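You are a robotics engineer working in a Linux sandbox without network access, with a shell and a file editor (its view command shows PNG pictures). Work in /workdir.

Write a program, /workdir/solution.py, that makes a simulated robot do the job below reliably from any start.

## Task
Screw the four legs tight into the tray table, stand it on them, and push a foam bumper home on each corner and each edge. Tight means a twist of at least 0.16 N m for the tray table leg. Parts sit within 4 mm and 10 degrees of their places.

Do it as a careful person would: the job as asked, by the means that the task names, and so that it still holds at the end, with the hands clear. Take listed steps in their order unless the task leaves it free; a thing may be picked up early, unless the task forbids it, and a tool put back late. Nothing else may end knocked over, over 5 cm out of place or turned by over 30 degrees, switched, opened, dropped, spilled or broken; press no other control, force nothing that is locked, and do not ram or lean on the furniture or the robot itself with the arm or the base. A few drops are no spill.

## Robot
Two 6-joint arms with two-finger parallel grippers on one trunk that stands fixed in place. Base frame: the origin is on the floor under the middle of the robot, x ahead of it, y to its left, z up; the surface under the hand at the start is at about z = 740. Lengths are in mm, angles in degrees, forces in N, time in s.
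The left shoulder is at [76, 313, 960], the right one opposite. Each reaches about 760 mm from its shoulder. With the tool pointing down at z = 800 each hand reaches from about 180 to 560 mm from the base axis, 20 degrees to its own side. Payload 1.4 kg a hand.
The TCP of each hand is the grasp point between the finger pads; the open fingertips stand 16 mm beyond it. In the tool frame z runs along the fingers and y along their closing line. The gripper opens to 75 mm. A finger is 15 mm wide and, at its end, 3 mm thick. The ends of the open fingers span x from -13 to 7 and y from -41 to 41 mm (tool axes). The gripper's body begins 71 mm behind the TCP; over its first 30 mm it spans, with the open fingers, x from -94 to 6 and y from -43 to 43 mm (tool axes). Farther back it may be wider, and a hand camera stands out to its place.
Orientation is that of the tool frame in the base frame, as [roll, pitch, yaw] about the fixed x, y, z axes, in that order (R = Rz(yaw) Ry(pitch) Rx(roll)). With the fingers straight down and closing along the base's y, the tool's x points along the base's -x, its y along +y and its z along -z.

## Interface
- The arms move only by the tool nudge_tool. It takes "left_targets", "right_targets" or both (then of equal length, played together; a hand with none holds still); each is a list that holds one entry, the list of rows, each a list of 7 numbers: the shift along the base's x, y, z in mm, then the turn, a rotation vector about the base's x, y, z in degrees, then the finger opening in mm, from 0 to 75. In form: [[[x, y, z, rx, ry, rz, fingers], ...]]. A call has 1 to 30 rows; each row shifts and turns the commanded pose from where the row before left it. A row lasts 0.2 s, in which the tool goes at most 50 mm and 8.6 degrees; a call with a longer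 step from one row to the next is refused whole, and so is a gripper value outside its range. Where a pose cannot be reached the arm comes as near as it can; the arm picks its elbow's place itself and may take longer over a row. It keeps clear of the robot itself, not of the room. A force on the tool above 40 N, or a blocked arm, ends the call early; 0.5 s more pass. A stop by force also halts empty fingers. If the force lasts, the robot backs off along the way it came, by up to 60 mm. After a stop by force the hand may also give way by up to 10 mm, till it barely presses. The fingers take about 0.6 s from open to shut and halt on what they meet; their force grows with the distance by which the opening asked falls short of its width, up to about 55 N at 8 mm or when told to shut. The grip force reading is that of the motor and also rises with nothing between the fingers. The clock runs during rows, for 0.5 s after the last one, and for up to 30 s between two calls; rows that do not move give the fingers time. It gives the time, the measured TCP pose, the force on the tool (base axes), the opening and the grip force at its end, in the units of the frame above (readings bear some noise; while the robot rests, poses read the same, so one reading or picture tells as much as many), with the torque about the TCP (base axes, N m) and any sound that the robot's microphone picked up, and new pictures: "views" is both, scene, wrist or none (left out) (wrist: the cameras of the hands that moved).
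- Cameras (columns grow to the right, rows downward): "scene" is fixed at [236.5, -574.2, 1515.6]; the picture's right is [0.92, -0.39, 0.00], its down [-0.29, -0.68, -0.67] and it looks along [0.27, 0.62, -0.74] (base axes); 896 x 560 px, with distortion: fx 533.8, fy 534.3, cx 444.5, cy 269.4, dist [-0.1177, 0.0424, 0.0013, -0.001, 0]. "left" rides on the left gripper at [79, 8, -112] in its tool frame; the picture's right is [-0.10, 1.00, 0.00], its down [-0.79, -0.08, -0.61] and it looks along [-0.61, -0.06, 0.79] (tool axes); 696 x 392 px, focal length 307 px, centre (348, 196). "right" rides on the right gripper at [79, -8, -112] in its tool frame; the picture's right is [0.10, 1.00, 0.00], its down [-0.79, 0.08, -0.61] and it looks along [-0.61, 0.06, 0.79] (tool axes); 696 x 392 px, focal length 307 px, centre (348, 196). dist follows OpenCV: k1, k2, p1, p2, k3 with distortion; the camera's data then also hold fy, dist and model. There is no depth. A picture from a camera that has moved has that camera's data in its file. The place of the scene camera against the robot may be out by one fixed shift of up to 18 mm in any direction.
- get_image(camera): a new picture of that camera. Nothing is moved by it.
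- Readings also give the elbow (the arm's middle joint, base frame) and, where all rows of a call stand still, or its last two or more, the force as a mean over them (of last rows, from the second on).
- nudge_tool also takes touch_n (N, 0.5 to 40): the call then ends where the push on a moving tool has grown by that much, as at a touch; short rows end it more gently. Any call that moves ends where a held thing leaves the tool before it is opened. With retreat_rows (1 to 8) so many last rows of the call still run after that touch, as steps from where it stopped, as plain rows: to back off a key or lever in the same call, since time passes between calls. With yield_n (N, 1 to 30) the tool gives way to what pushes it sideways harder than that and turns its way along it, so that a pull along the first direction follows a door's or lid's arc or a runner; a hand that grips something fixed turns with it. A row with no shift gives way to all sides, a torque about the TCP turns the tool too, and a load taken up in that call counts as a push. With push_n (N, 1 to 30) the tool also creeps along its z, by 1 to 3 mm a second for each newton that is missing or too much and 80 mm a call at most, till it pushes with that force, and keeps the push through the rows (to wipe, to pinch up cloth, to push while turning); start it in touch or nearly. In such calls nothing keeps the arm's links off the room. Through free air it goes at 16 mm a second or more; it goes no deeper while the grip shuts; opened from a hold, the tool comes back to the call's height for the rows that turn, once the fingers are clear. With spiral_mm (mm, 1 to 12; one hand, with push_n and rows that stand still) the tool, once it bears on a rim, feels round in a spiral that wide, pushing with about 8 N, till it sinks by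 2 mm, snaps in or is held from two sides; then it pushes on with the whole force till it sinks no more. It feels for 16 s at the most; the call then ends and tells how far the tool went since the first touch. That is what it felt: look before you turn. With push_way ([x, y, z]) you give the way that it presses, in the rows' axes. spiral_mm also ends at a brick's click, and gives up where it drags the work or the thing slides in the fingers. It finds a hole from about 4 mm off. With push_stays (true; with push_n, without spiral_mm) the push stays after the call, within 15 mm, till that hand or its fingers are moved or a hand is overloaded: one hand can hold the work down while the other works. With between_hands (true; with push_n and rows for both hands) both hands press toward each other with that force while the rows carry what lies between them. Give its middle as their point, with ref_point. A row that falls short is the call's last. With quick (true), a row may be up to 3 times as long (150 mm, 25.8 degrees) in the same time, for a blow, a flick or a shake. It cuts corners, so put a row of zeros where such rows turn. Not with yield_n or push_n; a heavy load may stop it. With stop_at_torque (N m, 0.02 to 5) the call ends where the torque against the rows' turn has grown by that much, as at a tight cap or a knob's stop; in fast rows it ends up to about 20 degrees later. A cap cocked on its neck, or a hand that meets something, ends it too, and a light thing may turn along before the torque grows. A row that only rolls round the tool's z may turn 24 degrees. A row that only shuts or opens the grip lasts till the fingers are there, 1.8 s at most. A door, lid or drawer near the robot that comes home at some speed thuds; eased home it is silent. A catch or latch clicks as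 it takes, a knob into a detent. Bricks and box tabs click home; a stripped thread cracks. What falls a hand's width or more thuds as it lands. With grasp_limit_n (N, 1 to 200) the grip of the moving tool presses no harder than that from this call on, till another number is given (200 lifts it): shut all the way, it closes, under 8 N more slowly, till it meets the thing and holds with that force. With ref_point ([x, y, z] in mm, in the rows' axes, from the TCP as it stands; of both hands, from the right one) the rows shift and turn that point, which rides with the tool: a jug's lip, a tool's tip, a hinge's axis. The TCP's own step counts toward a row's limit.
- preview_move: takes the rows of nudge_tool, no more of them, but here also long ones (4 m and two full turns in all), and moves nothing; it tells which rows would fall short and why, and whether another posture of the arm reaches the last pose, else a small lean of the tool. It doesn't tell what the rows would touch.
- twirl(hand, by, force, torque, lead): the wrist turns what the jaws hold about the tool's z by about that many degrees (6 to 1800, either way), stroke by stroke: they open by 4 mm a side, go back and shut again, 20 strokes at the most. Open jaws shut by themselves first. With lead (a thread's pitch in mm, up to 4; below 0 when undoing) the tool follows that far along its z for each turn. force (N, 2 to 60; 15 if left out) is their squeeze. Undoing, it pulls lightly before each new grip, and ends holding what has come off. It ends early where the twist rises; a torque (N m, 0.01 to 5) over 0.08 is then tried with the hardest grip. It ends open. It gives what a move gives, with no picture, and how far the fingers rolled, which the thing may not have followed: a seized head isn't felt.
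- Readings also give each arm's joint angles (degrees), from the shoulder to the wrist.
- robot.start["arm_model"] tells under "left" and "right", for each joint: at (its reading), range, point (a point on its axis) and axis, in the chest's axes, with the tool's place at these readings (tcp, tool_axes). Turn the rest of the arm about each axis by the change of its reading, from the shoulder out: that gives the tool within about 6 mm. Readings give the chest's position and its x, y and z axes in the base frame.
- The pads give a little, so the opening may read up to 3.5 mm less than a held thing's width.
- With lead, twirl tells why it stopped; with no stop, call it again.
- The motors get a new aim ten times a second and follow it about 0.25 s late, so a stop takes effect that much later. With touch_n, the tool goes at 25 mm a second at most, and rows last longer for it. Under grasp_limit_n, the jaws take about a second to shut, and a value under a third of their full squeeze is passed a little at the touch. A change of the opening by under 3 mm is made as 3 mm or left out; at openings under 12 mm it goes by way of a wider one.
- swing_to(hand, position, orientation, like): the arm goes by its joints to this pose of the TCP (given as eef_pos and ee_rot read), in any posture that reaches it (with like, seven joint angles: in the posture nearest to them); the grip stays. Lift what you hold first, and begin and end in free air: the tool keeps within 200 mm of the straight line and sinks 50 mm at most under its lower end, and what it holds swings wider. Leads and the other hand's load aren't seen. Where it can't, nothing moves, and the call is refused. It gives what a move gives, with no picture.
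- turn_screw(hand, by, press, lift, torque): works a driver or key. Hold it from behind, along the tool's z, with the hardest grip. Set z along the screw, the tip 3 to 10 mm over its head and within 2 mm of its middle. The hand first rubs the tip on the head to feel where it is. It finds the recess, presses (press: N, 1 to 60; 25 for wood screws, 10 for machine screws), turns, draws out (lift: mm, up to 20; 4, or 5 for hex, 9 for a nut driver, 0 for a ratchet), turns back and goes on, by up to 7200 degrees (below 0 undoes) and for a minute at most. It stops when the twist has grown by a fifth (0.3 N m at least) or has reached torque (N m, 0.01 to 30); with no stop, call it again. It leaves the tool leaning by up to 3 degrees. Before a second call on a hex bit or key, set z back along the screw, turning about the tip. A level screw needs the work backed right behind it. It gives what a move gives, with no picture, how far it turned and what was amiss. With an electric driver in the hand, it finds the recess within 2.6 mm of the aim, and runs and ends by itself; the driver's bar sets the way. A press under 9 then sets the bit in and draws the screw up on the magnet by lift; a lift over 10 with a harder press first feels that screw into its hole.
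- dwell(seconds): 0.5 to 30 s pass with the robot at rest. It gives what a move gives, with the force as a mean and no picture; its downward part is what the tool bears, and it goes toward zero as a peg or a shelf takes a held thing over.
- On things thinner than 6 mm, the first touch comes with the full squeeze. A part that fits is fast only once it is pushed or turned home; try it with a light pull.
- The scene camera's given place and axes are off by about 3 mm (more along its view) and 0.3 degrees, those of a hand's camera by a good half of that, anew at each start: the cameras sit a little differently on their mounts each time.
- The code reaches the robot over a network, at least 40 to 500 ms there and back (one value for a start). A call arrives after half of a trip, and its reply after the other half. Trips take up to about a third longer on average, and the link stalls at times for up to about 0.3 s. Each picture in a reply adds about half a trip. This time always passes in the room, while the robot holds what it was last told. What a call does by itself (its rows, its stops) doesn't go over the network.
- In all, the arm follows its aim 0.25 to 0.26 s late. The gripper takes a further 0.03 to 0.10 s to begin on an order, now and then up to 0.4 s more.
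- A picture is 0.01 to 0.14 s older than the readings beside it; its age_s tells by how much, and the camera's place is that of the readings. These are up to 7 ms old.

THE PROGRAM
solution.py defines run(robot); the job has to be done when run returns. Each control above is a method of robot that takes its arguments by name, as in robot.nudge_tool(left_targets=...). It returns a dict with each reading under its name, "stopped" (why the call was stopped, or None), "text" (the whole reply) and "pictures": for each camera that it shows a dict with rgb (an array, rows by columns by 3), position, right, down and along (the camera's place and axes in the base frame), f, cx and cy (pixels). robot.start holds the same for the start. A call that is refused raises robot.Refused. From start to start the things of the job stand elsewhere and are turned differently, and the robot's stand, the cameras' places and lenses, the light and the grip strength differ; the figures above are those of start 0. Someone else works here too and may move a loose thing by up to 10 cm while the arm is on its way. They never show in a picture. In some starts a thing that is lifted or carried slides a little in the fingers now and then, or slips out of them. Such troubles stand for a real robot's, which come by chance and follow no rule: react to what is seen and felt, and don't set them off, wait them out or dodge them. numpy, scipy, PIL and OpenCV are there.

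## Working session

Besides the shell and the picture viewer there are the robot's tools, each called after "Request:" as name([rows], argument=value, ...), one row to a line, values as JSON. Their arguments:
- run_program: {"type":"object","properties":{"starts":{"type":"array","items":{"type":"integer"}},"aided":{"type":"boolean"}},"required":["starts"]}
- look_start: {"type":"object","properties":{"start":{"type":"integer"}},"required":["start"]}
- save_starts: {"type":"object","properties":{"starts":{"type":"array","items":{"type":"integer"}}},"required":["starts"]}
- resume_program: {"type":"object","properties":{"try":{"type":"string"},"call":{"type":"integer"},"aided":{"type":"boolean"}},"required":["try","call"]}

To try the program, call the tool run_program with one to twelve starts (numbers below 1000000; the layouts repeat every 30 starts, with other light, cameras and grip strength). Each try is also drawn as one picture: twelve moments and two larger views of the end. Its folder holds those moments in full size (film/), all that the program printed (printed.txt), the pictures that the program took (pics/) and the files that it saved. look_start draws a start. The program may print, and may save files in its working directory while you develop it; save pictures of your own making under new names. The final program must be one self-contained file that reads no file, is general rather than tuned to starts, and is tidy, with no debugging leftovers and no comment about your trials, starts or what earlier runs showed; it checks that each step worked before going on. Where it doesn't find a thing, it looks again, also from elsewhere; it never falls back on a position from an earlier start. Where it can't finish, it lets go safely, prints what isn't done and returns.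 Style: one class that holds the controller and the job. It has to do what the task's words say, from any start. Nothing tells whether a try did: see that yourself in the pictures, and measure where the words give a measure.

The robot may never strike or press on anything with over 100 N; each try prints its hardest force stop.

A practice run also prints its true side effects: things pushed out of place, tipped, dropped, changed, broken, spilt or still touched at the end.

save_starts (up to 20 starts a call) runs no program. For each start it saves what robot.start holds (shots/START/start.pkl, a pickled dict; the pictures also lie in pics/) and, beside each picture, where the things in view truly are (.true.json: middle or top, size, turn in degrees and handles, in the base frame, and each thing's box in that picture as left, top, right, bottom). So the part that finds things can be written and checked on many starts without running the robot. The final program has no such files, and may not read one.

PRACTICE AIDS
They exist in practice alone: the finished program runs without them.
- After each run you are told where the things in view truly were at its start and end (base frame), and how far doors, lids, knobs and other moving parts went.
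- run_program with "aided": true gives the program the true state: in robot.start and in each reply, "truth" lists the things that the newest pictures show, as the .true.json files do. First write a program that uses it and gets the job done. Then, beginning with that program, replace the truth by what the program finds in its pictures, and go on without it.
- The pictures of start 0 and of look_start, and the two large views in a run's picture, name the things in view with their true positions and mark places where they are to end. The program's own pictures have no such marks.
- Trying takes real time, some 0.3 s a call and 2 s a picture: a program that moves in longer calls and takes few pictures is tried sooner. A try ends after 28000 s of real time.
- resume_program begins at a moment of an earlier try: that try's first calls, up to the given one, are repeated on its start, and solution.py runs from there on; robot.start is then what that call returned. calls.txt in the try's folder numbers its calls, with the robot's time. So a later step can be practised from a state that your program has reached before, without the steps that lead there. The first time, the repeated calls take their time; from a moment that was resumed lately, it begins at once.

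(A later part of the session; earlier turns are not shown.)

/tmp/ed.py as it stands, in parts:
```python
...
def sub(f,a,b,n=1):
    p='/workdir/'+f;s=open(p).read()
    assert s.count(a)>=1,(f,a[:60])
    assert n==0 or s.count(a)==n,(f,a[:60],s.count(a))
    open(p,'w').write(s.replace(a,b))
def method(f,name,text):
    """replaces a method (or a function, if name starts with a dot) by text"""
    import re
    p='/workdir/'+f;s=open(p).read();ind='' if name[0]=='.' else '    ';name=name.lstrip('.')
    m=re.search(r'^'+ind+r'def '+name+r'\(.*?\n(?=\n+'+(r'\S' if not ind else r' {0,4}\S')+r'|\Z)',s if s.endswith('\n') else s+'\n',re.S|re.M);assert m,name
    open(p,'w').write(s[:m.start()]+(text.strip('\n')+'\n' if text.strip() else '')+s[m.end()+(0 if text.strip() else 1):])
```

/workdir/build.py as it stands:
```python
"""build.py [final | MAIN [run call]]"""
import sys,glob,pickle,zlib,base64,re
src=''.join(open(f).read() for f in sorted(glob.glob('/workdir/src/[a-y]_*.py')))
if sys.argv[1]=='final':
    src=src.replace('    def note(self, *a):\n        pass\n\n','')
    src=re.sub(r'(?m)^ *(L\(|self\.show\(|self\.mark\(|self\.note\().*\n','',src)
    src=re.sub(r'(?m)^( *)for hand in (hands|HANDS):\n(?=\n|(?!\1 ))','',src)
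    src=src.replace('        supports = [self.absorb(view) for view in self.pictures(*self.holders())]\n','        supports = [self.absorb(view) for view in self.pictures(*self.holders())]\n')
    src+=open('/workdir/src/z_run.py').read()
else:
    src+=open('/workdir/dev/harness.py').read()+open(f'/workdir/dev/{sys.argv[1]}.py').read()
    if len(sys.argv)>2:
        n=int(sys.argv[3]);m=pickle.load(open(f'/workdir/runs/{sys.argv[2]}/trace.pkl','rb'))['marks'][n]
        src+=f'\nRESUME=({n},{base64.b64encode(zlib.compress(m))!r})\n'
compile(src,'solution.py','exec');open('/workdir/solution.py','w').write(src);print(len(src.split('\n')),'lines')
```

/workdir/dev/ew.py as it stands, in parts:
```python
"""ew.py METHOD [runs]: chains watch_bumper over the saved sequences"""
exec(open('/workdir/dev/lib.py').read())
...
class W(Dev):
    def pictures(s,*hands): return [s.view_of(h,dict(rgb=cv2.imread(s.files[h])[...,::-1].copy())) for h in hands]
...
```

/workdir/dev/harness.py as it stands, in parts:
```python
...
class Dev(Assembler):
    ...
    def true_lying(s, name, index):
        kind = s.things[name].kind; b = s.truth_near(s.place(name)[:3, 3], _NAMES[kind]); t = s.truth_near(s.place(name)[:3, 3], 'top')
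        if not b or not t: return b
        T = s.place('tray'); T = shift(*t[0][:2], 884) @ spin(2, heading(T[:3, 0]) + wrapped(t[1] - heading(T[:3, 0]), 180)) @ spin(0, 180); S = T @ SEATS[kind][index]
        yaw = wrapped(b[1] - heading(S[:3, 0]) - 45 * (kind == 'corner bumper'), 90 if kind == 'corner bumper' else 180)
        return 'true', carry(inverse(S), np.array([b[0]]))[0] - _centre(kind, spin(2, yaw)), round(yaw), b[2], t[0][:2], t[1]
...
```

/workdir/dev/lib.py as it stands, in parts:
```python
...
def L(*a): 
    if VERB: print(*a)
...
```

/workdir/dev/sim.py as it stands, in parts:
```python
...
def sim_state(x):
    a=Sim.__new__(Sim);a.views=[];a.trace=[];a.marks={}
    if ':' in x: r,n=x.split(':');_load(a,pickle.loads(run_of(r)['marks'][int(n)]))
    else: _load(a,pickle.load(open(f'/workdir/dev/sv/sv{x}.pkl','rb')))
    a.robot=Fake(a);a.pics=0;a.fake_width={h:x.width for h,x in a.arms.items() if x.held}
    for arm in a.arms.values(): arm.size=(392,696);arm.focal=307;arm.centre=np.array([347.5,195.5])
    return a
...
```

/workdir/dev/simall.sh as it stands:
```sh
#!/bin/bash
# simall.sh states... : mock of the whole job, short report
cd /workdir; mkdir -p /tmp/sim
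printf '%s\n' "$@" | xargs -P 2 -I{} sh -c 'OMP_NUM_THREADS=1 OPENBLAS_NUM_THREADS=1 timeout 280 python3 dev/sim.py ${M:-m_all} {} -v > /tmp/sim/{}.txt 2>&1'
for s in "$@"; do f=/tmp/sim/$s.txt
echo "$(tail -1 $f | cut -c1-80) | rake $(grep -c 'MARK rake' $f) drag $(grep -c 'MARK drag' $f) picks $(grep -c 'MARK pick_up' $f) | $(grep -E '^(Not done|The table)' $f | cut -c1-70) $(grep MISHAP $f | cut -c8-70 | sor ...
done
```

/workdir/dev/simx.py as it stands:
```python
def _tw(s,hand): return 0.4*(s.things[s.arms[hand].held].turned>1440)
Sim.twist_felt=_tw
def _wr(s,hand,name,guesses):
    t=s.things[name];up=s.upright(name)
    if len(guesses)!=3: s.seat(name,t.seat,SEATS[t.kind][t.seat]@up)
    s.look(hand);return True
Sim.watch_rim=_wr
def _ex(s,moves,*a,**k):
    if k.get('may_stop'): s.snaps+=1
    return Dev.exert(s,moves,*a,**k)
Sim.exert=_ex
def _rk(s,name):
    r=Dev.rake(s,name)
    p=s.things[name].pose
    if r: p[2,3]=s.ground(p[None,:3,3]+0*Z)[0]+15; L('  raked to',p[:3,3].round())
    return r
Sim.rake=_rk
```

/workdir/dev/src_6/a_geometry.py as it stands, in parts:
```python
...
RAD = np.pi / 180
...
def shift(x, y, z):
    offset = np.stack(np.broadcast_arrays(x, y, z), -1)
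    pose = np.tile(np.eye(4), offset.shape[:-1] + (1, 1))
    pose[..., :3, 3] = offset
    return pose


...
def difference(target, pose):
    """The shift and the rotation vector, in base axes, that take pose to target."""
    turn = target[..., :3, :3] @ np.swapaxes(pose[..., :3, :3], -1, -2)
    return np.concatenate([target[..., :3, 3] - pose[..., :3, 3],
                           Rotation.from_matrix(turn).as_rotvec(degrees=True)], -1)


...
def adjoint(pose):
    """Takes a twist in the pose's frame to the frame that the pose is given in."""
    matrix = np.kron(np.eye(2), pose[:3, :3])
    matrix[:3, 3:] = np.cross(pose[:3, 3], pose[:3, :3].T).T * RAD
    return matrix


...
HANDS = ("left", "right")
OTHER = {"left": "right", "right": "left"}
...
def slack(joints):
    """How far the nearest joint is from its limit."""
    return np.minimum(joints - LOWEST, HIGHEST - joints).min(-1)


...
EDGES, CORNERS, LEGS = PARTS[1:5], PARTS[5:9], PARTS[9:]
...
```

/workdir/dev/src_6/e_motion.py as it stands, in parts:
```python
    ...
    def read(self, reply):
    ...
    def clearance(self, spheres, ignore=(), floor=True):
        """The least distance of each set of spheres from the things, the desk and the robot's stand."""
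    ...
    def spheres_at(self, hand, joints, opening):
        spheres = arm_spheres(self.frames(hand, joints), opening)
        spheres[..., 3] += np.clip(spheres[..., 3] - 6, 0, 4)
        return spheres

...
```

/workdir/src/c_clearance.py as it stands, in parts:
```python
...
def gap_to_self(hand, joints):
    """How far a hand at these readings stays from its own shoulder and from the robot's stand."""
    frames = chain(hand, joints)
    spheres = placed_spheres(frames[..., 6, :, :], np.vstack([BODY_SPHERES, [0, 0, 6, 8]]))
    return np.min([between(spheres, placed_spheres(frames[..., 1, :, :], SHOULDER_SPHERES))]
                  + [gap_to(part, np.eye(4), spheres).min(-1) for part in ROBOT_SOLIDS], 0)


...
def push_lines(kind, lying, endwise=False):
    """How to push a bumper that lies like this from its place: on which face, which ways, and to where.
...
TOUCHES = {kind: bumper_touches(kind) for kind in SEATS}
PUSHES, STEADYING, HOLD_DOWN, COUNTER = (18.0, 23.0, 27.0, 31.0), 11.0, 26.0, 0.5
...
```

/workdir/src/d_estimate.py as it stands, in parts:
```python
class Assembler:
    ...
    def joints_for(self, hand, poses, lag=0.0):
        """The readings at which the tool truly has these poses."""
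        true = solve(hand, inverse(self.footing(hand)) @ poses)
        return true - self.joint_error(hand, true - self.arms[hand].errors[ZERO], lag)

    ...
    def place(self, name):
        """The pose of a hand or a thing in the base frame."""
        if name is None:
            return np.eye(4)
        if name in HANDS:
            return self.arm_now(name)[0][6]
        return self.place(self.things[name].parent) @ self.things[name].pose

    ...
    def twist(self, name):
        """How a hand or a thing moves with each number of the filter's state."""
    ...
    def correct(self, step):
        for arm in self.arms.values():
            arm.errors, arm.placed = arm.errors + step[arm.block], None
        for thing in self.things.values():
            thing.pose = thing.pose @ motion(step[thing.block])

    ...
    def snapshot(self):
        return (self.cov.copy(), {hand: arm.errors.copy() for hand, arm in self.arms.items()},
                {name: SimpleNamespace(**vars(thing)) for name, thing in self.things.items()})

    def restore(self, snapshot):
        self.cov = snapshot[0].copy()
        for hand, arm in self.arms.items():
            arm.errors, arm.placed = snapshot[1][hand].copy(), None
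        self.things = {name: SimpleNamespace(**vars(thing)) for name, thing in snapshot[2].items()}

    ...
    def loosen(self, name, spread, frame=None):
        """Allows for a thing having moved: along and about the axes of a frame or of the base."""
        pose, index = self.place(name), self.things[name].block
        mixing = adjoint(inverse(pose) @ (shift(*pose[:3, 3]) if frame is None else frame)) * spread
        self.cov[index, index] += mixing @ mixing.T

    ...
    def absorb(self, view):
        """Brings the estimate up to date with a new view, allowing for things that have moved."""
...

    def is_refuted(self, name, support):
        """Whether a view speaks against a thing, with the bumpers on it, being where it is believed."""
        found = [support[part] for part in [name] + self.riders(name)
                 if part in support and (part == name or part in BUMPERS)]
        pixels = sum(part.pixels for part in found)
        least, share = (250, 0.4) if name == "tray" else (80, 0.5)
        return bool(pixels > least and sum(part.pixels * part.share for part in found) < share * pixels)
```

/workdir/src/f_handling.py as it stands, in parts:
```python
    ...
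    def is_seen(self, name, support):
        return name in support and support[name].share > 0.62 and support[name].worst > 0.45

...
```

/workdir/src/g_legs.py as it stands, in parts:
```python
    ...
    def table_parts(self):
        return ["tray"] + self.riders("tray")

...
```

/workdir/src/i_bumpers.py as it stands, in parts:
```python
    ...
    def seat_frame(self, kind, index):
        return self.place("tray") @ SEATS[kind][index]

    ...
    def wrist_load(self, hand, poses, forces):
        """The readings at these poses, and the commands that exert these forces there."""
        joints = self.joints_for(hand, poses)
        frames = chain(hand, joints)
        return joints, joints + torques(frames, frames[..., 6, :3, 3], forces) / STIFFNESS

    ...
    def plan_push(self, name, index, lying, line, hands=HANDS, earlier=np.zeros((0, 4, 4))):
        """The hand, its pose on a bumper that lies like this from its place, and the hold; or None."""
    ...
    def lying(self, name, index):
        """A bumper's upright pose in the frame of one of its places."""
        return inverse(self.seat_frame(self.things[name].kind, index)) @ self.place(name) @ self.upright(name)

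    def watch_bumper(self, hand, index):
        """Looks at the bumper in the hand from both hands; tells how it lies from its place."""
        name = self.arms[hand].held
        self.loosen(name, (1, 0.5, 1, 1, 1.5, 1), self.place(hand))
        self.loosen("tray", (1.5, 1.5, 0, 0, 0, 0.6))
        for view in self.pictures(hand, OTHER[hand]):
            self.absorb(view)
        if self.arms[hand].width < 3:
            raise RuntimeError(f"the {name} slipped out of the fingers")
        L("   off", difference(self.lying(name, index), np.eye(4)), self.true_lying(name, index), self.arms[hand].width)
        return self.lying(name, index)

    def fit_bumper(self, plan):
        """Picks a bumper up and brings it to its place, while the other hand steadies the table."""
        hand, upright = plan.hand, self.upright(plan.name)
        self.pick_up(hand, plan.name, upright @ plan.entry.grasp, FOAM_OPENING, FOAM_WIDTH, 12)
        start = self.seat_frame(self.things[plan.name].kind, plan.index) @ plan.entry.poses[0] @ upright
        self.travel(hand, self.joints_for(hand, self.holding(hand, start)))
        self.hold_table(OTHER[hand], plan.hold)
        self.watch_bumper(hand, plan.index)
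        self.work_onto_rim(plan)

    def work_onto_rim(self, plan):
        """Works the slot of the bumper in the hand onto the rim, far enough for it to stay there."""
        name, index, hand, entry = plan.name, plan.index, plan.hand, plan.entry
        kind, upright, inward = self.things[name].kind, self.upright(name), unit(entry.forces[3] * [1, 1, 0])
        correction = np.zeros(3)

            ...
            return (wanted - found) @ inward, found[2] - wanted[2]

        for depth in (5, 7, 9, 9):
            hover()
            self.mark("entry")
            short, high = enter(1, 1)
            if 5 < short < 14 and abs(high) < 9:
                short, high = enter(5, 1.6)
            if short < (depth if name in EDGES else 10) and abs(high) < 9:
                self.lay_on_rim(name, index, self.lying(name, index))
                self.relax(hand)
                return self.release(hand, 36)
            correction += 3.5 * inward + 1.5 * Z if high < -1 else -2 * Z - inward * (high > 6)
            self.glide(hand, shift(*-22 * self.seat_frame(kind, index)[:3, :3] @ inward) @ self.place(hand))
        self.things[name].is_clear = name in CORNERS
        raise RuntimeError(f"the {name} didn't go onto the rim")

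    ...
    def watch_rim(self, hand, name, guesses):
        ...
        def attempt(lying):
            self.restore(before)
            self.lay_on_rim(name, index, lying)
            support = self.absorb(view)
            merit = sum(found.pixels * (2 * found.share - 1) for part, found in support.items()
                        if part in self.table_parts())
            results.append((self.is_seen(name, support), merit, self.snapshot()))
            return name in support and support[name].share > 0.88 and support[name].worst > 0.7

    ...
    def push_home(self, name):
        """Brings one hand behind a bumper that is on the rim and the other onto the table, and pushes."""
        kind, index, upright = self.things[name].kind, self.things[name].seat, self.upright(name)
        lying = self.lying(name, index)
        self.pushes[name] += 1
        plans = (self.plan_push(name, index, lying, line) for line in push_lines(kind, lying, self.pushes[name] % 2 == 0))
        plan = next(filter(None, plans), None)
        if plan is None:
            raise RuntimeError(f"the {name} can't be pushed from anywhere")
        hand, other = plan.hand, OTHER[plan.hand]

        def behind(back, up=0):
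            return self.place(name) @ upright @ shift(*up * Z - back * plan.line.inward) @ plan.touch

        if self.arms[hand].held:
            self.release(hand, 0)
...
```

View /workdir/pics/o.png

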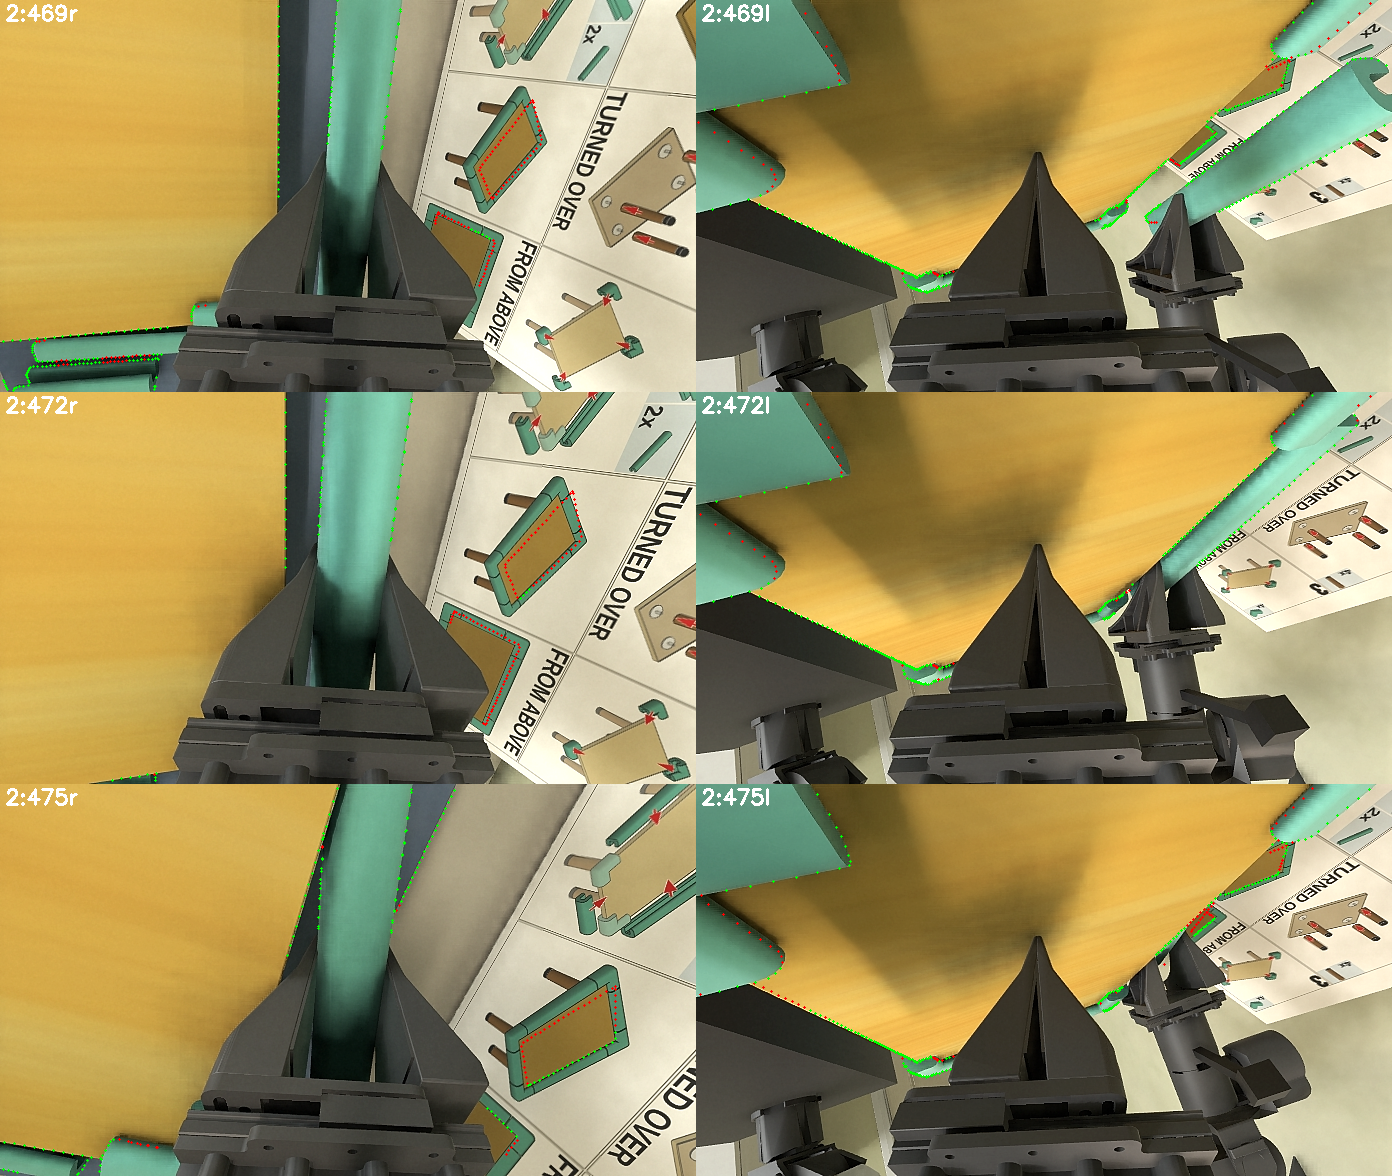

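```bash
cd /workdir; export OMP_NUM_THREADS=1 OPENBLAS_NUM_THREADS=1; cat > /tmp/e4.py <<'EOF'
exec(open('/workdir/dev/ed.py').read())
method('src/i_bumpers.py','watch_bumper','''    def watch_bumper(self, hand, index):
        """Looks at the bumper in the hand from both hands; tells how it lies from its place."""
        name, (own, other) = self.arms[hand].held, self.pictures(hand, OTHER[hand])
        if self.arms[hand].width < 3:
            raise RuntimeError(f"the {name} slipped out of the fingers")
        self.loosen(name, (1, 0.5, 1, 1, 1.5, 1), self.place(hand))
        self.loosen("tray", (1.5, 1.5, 0, 0, 0, 0.6))
        self.absorb(own)
        before, found = self.snapshot(), self.absorb(other).get(name)
        if found and found.pixels > 100 and found.worst < 0.6:
            self.restore(before)
            self.try_heights(name, [other, own])
        L("   off", difference(self.lying(name, index), np.eye(4)), self.true_lying(name, index), self.arms[hand].width)
        return self.lying(name, index)

    def try_heights(self, name, views):
        """A hand's own camera judges the height of what it holds badly; one that suits the views far better is taken."""
        before, results = self.snapshot(), []
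        rising = (adjoint(shift(*-self.place(name)[:3, 3])) @ (self.twist(name) - self.twist("tray")))[2]
        for up in (0, -5, -10, 5):
            self.restore(before)
            self.correct(up * self.cov @ rising / (rising @ self.cov @ rising))
            merit = sum(self.merit(self.absorb(view), [name] + self.table_parts()) for view in views)
            results.append((merit - 250 * bool(up), self.snapshot()))
        L("   heights", [round(r[0]) for r in results])
        self.restore(max(results, key=lambda result: result[0])[1])
''')
sub('src/i_bumpers.py','''            merit = sum(found.pixels * (2 * found.share - 1) for part, found in support.items()
                        if part in self.table_parts())
            results.append((self.is_seen(name, support), merit, self.snapshot()))
''','''            results.append((self.is_seen(name, support), self.merit(support, self.table_parts()), self.snapshot()))
''')
sub('src/d_estimate.py','''    def is_refuted(self''','''    def merit(self, support, names):
        """By how many pixels the outlines of these things are more borne out than not."""
        return sum(found.pixels * (2 * found.share - 1) for name, found in support.items() if name in names)

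    def is_refuted(self''')
sub('src/i_bumpers.py','''            if short < (depth if name in EDGES else 10) and abs(high) < 9:''','''            if -8 < short < (depth if name in EDGES else 10) and abs(high) < 9:''')
sub('src/i_bumpers.py','''            correction += 3.5 * inward + 1.5 * Z if high < -1 else -2 * Z - inward * (high > 6)
''','''            if high < -1:
                correction += 3.5 * inward + 1.5 * Z if short > 0 else 5 * Z
            else:
                correction -= 2 * Z + inward * (high > 6)
''')
EOF
python3 /tmp/e4.py; (python3 dev/sim.py m_all 063_start21:700 -v > /tmp/s21.txt 2>&1 &); V=1 python3 dev/ew.py watch_bumper | grep -v "look\| off"; grep -v look /tmp/s21.txt | cut -c1-200 | tail -22; grep -h " miss \[" runs/063_*/log.txt | grep -v ") " | wc -l
```

```text
   heights [1249, 867, 407, 966]
11 l co4 348:-0,1,-1 368/0.87/0.7 156/0.89/0.8 | 351:-1,2,0 543/1.00/1.0 115/0.86/0.8 | 354:0,0,1 548/0.99/1.0 127/0.46/0.5
11 r co2 391:0,1,-1 138/0.85/0.7 153/1.00/1.0 | 394:1,1,3 160/0.96/0.9 86/0.23/0.2 | 397:1,-0,0 147/0.95/0.9 91/1.00/1.0
   heights [2209, 1764, 1335, 1673]
11 l lo2 469:-3,2,3 547/0.97/0.8 181/0.03/0.1 | 472:0,-0,1 453/1.00/1.0 214/0.82/0.7 | 475:0,0,1 336/1.00/1.0 414/0.99/0.9
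11 l lo1 558:3,1,-0 478/1.00/1.0 154/0.79/0.7 | 561:4,0,-0 461/1.00/1.0 73/0.11/0.1 | 564:3,0,0 492/1.00/1.0 106/1.00/1.0
   heights [1782, 1601, 1076, 1032]
   heights [1886, 1541, 1361, 1482]
   heights [1803, 1451, 1417, 1354]
14 l lo1 439:-0,1,2 359/0.95/0.6 142/0.00/0.0 | 441:0,0,1 350/0.96/0.7 123/0.00/0.0 | 444:-1,0,2 308/0.94/0.6 147/0.00/0.0 | 447:1,1,3 294/1.00/1.0 255/0.98/0.9 | 450:3,1,3 361/1.00/1.0 412/1.00/1.0
   heights [1328, 1083, 800, 712]
14 l lo2 481:2,0,-1 484/1.00/1.0 160/0.90/0.9 | 484:1,-0,-0 439/1.00/1.0 110/0.00/0.1 | 487:0,1,0 498/0.97/1.0 152/0.83/0.8
   heights [1658, 1402, 917, 1161]
14 r sh2 522:-2,-0,0 226/0.98/1.0 35/0.61/0.4 | 525:-2,0,1 226/0.92/0.9 96/0.77/0.6 | 528:0,1,1 230/1.00/1.0 102/0.00/0.1
   heights [2089, 1902, 1556, 1683]
15 l lo1 485:-0,1,1 495/1.00/1.0 160/0.06/0.0 | 488:-0,1,3 396/1.00/1.0 169/0.95/0.9 | 491:2,1,3 362/1.00/1.0 218/0.98/0.9
   heights [1324, 711, 935, 374]
18 l co1 337:1,1,-0 118/1.00/1.0 157/0.78/0.7 | 340:1,2,1 139/0.86/0.8 130/0.04/0.1 | 343:1,0,-0 85/1.00/1.0 223/0.93/0.9 | 345:-1,1,-0 106/1.00/1.0 248/0.73/0.6
   heights [969, 852, 925, 707]
18 l lo1 507:-1,2,1 521/0.98/1.0 244/0.89/0.9 | 510:-2,1,2 412/0.97/0.8 95/0.00/0.1 | 513:-3,-0,2 375/1.00/1.0 98/0.67/0.6 | 516:-0,1,2 310/1.00/1.0 232/1.00/1.0
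2 l co3 364:-0,1,-2 381/0.84/0.7 138/0.97/1.0 | 367:-1,2,-0 394/0.98/1.0 94/0.89/0.8 | 370:0,-0,0 536/0.99/1.0 92/0.65/0.7 | 372:-0,1,0 532/1.00/1.0 90/0.56/0.5
2 r co4 441:-0,2,-0 555/0.91/0.8 22/0.47/0.4 | 444:-1,3,1 569/1.00/1.0 58/0.43/0.3 | 447:-2,3,1 572/1.00/1.0 132/0.83/0.7
   heights [847, 1366, 1336, 648]
2 r lo1 469:-0,2,1 414/0.99/1.0 394/0.05/0.1 | 472:-0,3,3 408/1.00/1.0 219/0.97/0.7 | 475:2,2,8 360/0.93/0.9 41/0.00/0.1
   heights [1687, 1437, 1041, 1198]
2 l sh2 645:1,0,-0 243/1.00/1.0 97/0.02/0.1 | 648:1,0,0 256/0.76/0.7 203/0.81/0.8 | 651:-1,0,-0 245/0.87/0.8 237/0.94/0.6
21 r co1 462:-1,4,1 96/1.00/1.0 119/1.00/1.0 | 465:-1,4,4 126/0.76/0.7 62/0.20/0.2 | 468:-0,5,5 112/0.58/0.5 53/0.48/0.4 | 472:-0,4,4 127/0.63/0.6 63/0.28/0.2 | 475:-0,1,1 112/0.93/0.9 88/0.90/0.8
   heights [1477, 1080, 876, 1015]
21 r lo1 540:-2,0,0 493/1.00/1.0 158/0.87/0.7 | 543:-3,-1,-0 443/1.00/1.0 121/0.00/0.1 | 546:-4,-0,-0 507/0.99/1.0 93/1.00/1.0 | 548:-4,-1,-0 521/1.00/1.0 114/0.96/1.0 | 552:-4,0,1 482/1.00/1.0 121/0.88/0.8 | 555:-2,0,0 508/1.00/1.0 110/1.00/1.0 | 557:-3,1,0 513/0.98/1.0 129/1.00/1.0
   heights [2448, 1573, 1383, 2226]
   heights [1380, 1024, 880, 1155]
23 l co4 405:0,1,-1 409/0.99/1.0 154/1.00/1.0 | 408:0,2,0 551/1.00/1.0 88/0.82/0.8 | 411:-0,1,1 557/0.99/1.0 106/0.49/0.3
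23 l lo2 548:-0,1,0 401/1.00/1.0 141/0.98/1.0 | 551:-1,1,2 412/0.98/0.9 53/0.05/0.1 | 554:-4,0,2 328/1.00/1.0 10/0.00/0.4
5 l lo1 387:3,2,-1 249/1.00/1.0 124/0.92/0.9 | 390:1,-0,0 261/1.00/1.0 78/0.43/0.4 | 393:-3,1,1 273/0.97/0.9 69/0.51/0.5
   heights [1402, 1133, 1095, 1155]
6 l lo2 511:-1,1,-0 234/0.99/1.0 180/0.92/0.9 | 514:-1,1,0 259/1.00/1.0 76/0.56/0.6 | 517:-4,1,0 254/1.00/1.0 56/1.00/1.0
   heights [987, 659, 505, 654]
8 l co3 291:3,-1,-1 118/0.84/0.8 123/1.00/1.0 | 294:2,-1,0 143/0.92/0.7 78/1.00/1.0 | 297:3,-1,1 124/0.88/0.9 91/0.56/0.2
8 l co4 317:2,-0,-0 355/0.98/1.0 118/1.00/1.0 | 320:1,-1,1 421/0.96/0.9 95/0.56/0.5 | 323:1,-1,1 530/1.00/1.0 121/0.65/0.7
8 r co1 389:1,1,-1 360/0.93/0.9 124/0.94/0.9 | 392:-0,1,0 368/1.00/1.0 96/0.17/0.1 | 395:-1,0,0 324/0.96/1.0 156/0.83/0.8 | 397:-0,-1,1 309/1.00/1.0 162/0.77/0.7
   heights [1369, 1198, 953, 1129]
   heights [1541, 1332, 1070, 1293]
8 l lo1 469:1,1,-0 408/1.00/1.0 227/0.94/0.9 | 472:2,1,1 395/1.00/1.0 112/0.20/0.2 | 475:3,1,2 391/1.00/1.0 45/0.31/0.4
mean [-0.1  0.3  0.6] sd [1.9 1.2 1. ] >4 [11  2  2] n 180 share [0.963, 0.807]
MARK find long bumper 2
Traceback (most recent call last):
  File "/workdir/dev/sim.py", line 42, in <module>
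    try: main(a)
         ~~~~^^^
  File "<string>", line 3, in main
  File "<string>", line 2868, in run
  File "<string>", line 2975, in attempt
  File "<string>", line 2856, in attempt
  File "<string>", line 2971, in logged
  File "<string>", line 2798, in next_step
  File "<string>", line 2984, in method
  File "<string>", line 1755, in find
IndexError: list index out of range

== 063_start21:700 calls 2 pics 1 t 5 cpu 0
216
```

```bash
cd /workdir; export OMP_NUM_THREADS=1 OPENBLAS_NUM_THREADS=1; (python3 dev/sim.py m_all 063_start21:680 -v > /tmp/s21.txt 2>&1 &); dev/simall.sh 16; grep -v "look\|off\|rim\|settle\|grip" /tmp/s21.txt | cut -c1-200 | tail -22; grep "plan leg" /tmp/sim/16.txt; dev/simall.sh 0 4 10 13 15 20
```

```text
== 16 calls 237 pics 43 t 632 cpu 27 | rake 0 drag 0 picks 11 |  
MARK push_home short bumper 2
  pushing short bumper 2 1 left 1.6 at [  0.  -24.3  -5.3] [ 0.   0.5 -0.9] slant 0.0 q [-20.  13. 114.  45.  29.  71.] hold [346. -91. 904.]
Traceback (most recent call last):
  File "/workdir/dev/sim.py", line 42, in <module>
    try: main(a)
         ~~~~^^^
  File "<string>", line 3, in main
  File "<string>", line 2868, in run
  File "<string>", line 2975, in attempt
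  File "<string>", line 2856, in attempt
  File "<string>", line 2971, in logged
  File "<string>", line 2814, in next_step
  File "<string>", line 2771, in next_bumper_step
  File "<string>", line 2984, in method
  File "<string>", line 2681, in push_home
  File "<string>", line 2536, in hold_table
  File "<string>", line 9, in _ex
AttributeError: 'Sim' object has no attribute 'snaps'

== 063_start21:680 calls 2 pics 0 t 4 cpu 1
  plan leg 4 right 8.6 slant 69 at [-2.4 10.7 10.8] to [357.2 -11.3 823.6] [0. 0. 1.]
  plan leg 2 None
  plan leg 2 right 4.4 slant 97 at [ 0.2  6.7 -9.6] to [336.4 -28.5 773.6] [-0.9  0.5 -0. ]
  plan leg 2 right 4.9 slant 56 at [ -0.    3.9 -23.4] to [404.4 -76.8 823.6] [0. 0. 1.]
  plan leg 1 None
  plan leg 1 right 5.7 slant 93 at [ -1.7   7.6 -49.1] to [395.3 -19.2 773.6] [-0.7  0.7 -0. ]
  plan leg 1 left 3.8 slant 42 at [-1.3  4.7  0.9] to [440.2 251.7 811. ] [0. 0. 1.]
  plan leg 3 None
  plan leg 3 left 5.0 slant 92 at [ 1.1 10.7  9.3] to [460.4 179.3 761. ] [-1.   0.3 -0. ]
  plan leg 3 left 4.6 slant 58 at [1.5 5.6 0.1] to [395.7 202.6 811. ] [0. 0. 1.]
== 0 calls 737 pics 189 t 1786 cpu 68 | rake 2 drag 1 picks 23 | The table is assembled. 
== 4 calls 730 pics 188 t 1775 cpu 79 | rake 0 drag 1 picks 24 | The table is assembled. 
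== 10 calls 715 pics 183 t 1730 cpu 79 | rake 0 drag 0 picks 24 | The table is assembled. 
== 13 calls 709 pics 181 t 1705 cpu 61 | rake 0 drag 1 picks 21 | The table is assembled. 
== 15 calls 719 pics 184 t 1725 cpu 60 | rake 0 drag 1 picks 22 | The table is assembled. 
== 20 calls 682 pics 176 t 1669 cpu 60 | rake 0 drag 0 picks 21 | The table is assembled. 
```

```bash
cd /workdir; export OMP_NUM_THREADS=1 OPENBLAS_NUM_THREADS=1; tail -22 /tmp/sim/16.txt | cut -c1-180; sed -i "s/    if k.get('may_stop'): s.snaps+=1/    if k.get('may_stop') and k.get('at_once'): s.heard['snap']+=1/" dev/simx.py; grep -n snap dev/simx.py;  python3 dev/sim.py m_all 063_start21:680 -v | grep -v "look\|off\|rim\|settle\|grip" | cut -c1-200 | tail -22
```

```text
MARK tip_onto_feet 
  grip left 0 -> 11 [0, 0, 0]
   table [356.3 -90.  858.8] 104.49991659279523 {} (array([381.4,  72.4, 745.7]), np.float64(-0.2586088026264406))
carry left p [337.3 -72.1 936.8] q [-71.2  17.3 132.2 -42.3 -35.   65. ] lag [-0.3  0.5  0.3 -3.7 -1.3  1.5] F [0, 0, 0] [0, 0, 0] w 11
   miss [0. 0. 0. 0. 0. 0.] [ 0.  -0.7 -0.5 -2.4 -0.8  1.1] 
   table [432.3 -72.3 902.5] 160.00370629223377 {} (array([460.3,  45.3, 745.7]), np.float64(-0.26465137840921216))
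Traceback (most recent call last):
  File "/workdir/dev/sim.py", line 42, in <module>
    try: main(a)
         ~~~~^^^
  File "<string>", line 3, in main
  File "<string>", line 2868, in run
  File "<string>", line 2975, in attempt
  File "<string>", line 2856, in attempt
  File "<string>", line 2971, in logged
  File "<string>", line 2813, in next_step
  File "<string>", line 2984, in method
  File "<string>", line 2383, in tip_onto_feet
  File "<string>", line 9, in _ex
AttributeError: 'Sim' object has no attribute 'snaps'

== 16 calls 237 pics 43 t 632 cpu 27
9:    if k.get('may_stop') and k.get('at_once'): s.heard['snap']+=1
MARK push_home short bumper 2
  pushing short bumper 2 1 left 1.6 at [  0.  -24.3  -5.3] [ 0.   0.5 -0.9] slant 0.0 q [-20.  13. 114.  45.  29.  71.] hold [346. -91. 904.]
pushed [ -1.4  -1.9  -0.   -2.7 -17.8  -1.8] left p [366.2 147.6 878.8] q [-19.8  12.8 113.6  45.   29.   71.3] lag [ 0.4  1.  -0.9  0.5 -0.5 -0.2] F [0, 0, 0] [0, 0, 0] w 0.0
  fitting 0 [225.1 -20.4] None
  plan long bumper 2 right 16.5 slant 18 at [-46.4   2.8  10.5] to [332.5 -67.3 906.4] [-0. -0.  1.]
MARK pick_up right long bumper 2 10
MARK set_down right
  fitting 0 [225.1 -20.4] long bumper 2 left 2.8 at [-6.8  4.   6.7] [ 0.3  0.  -1. ] q [-68.  13. 108.  41.   4.  10.] hold [ 306. -130.  905.]
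MARK fit_bumper 
MARK pick_up left long bumper 2 12
MARK entry
entered left p [198.3 -13.5 891. ] q [-67.9  13.4 107.9  40.8   4.2   9.7] lag [ 0.2  0.6 -2.6 -9.3  1.5  0.3] F [0, 0, 0] [0, 0, 0] w 29.0
   miss [-0.  -0.2 -0.1]
MARK push_home long bumper 2
  pushing long bumper 2 0 left 2.2 at [ 63.2 -23.5  -0.2] [ 0.1  0.4 -0.9] slant 0.0 q [-86.  18. 112.  34. -20. 100.] hold [ 268. -125.  903.]
pushed [ 1.9 -1.4  0.  17.8 -2.7 -1.8] left p [192.3 -79.6 884.4] q [-86.5  18.1 112.   33.7 -20.3 100.2] lag [-0.2  1.   0.6  0.6  0.7 -0.2] F [0, 0, 0] [0, 0, 0] w 29.0
MARK let_go 
The table is assembled.
== 063_start21:680 calls 55 pics 12 t 130 cpu 5
```

```bash
cd /workdir; export OMP_NUM_THREADS=1 OPENBLAS_NUM_THREADS=1; sed -n 349,374p runs/063_start20/log.txt | grep -v look | cut -c1-230; cat > dev/t1.py <<'EOF'
exec(open('/workdir/dev/sim.py').read().split("if __name__")[0])
VERB=True
a=sim_state('063_start20:360');name='corner bumper 4';kind='corner bumper';index=a.things[name].seat;lying=a.lying(name,index)
print(difference(lying,np.eye(4)))
for ly in (lying,np.eye(4)):
    line=push_lines(kind,ly)[0]
    seat, (touches, overhangs, costs) = a.seat_frame(kind, index), TOUCHES[kind]
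    touches, slants = line.face @ touches, np.tan(np.maximum(overhangs - 12, 0) * RAD)
    pushes = min(line.most, PUSHES[1]) * ((seat @ line.goal)[:3, :3] @ line.inward - np.outer(slants, Z))
    ways = seat @ np.array([ly @ shift(*up * Z - 8 * line.inward) for up in (35, 0)] + [line.goal]) @ touches[:, None]
    for hand in HANDS:
        joints, commands = a.wrist_load(hand, ways[:, -1], pushes)
        J=a.joints_for(hand,ways);gs=gap_to_self(hand,J).min(1);sl=slack(J).min(1);cl=a.clearance(a.spheres_at(hand,J,28),[name]).min(1)
        m=np.minimum.reduce([slack(commands)+8,gap_to_self(hand,commands),gs-9.5,sl-2.5,cl-2.5]);i=np.argmax(m)
        print(hand,m[i].round(1),slack(commands)[i].round(),gap_to_self(hand,commands)[i].round(),gs[i].round(),sl[i].round(),cl[i].round(),J[i].round()[1],(m>0).sum())
    print(a.plan_push(name,index,ly,line) is not None)
EOF
python3 dev/t1.py
```

```text
[339 1020]   fitting 0 [228.1 243. ] corner bumper 4 left 2.8 at [37.   4.   5.6] [ 0.  0. -1.] q [-45. -15. 138.  57.  -0.  42.] hold [389.  21. 902.]
[339 1020] MARK fit_bumper 
[339 1020] MARK pick_up left corner bumper 4 12
[344 1034]   grip left 0 -> 27.0 7.8
[350 1054]    off [-35.2 -27.9  44.8   0.8  13.    0.7] ('true', array([-36.1, -27. ,  43. ]), -1, 80, [337.0, 87.0], -87.0) 20.3
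[352 1059]   grip left 0 -> 29.1 40.3
[353 1060]    off [-21.9 -25.7  10.6   0.3   9.   -0.3] ('true', array([-22.1, -25.7,   8. ]), -1, 83, [337.0, 87.0], -87.0) 29.1
[353 1060] MARK entry
[355 1070] entered left p [195.9 214.  887.2] q [-42.5 -18.5 140.3  56.8   3.4  43. ] lag [-0.8  1.  -1.8 -5.2  3.   1.8] F [-5.6, 4.5, 0.6] [0.04, -1.08, 0.23] w 29.1
[356 1070]    off [-13.9 -31.    2.4  -1.4   2.2   0. ] ('true', array([-13.6, -30.7,   1. ]), 0, 88, [335.0, 85.0], -86.0) 29.1
[356 1070]    miss [-11.7  -1.9   0.7]
[357 1075] entered left p [199.2 198.9 887.3] q [-44.3 -19.1 140.3  53.8   4.5  41.3] lag [-1.   1.  -1.9 -5.8  3.3  0.9] F [-1.6, 6.6, 0.6] [0.1, -0.01, 0.2] w 29.1
[358 1076]    off [  0.5 -27.1   0.6  -0.   -0.3  -0.7] ('true', array([  1.7, -27.7,   0. ]), 0, 90, [335.0, 84.0], -86.0) 29.1
[358 1076]    miss [2.9 1.6 0.7]
[360 1079] MARK push_home corner bumper 4
[360 1079]   pushing corner bumper 4 0 None
[360 1079] FAILED push_home the corner bumper 4 can't be pushed from anywhere
[  0.5 -27.1   0.    0.    0.   -0.7]
left -8.0 46.0 84.0 1.0 10.0 8.0 [-10.  -6. 137.  68.  16.  33.] 0
right 8.5 23.0 65.0 33.0 25.0 11.0 [ 75.  49.  58.  42. -32. -51.] 6
  pushing corner bumper 4 0 None
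False
left 8.1 46.0 84.0 18.0 11.0 15.0 [ -8.   0. 132.  68.  15.  34.] 3
right 12.2 30.0 60.0 28.0 26.0 15.0 [ 76.  48.  59.  40. -21. -52.] 7
  pushing corner bumper 4 0 left 6.8 at [-12.9 -12.9   5. ] [ 0.3 -0.3 -0.9] slant 0.29 q [ -7.  -3. 133.  65.  19.  36.] hold [391.  18. 904.]
True
```

```bash
cd /workdir; export OMP_NUM_THREADS=1 OPENBLAS_NUM_THREADS=1; cat > /tmp/e5.py <<'EOF'
exec(open('/workdir/dev/ed.py').read())
sub('src/i_bumpers.py','''        plans = (self.plan_push(name, index, lying, line) for line in push_lines(kind, lying, self.pushes[name] % 2 == 0))
        plan = next(filter(None, plans), None)
''','''        lines = push_lines(kind, lying, self.pushes[name] % 2 == 0)
        plans = (self.plan_push(name, index, start, line) for start in (lying, np.eye(4)) for line in lines)
        plan = next(filter(None, plans), None)
''')
EOF
python3 /tmp/e5.py; python3 dev/sim.py m_all 063_start20:360 -v | grep "MISHAP\|==\|The table\|Not done\|Error"; dev/simall.sh 16 7; python3 build.py m_all; cp -r src dev/src_7
```

```text
The table is assembled.
== 063_start20:360 calls 164 pics 49 t 395 cpu 14
== 16 calls 500 pics 120 t 1263 cpu 63 | rake 0 drag 0 picks 23 | The table is assembled. 
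== 7 calls 476 pics 114 t 1196 cpu 42 | rake 0 drag 0 picks 21 | The table is assembled. 
3019 lines
```

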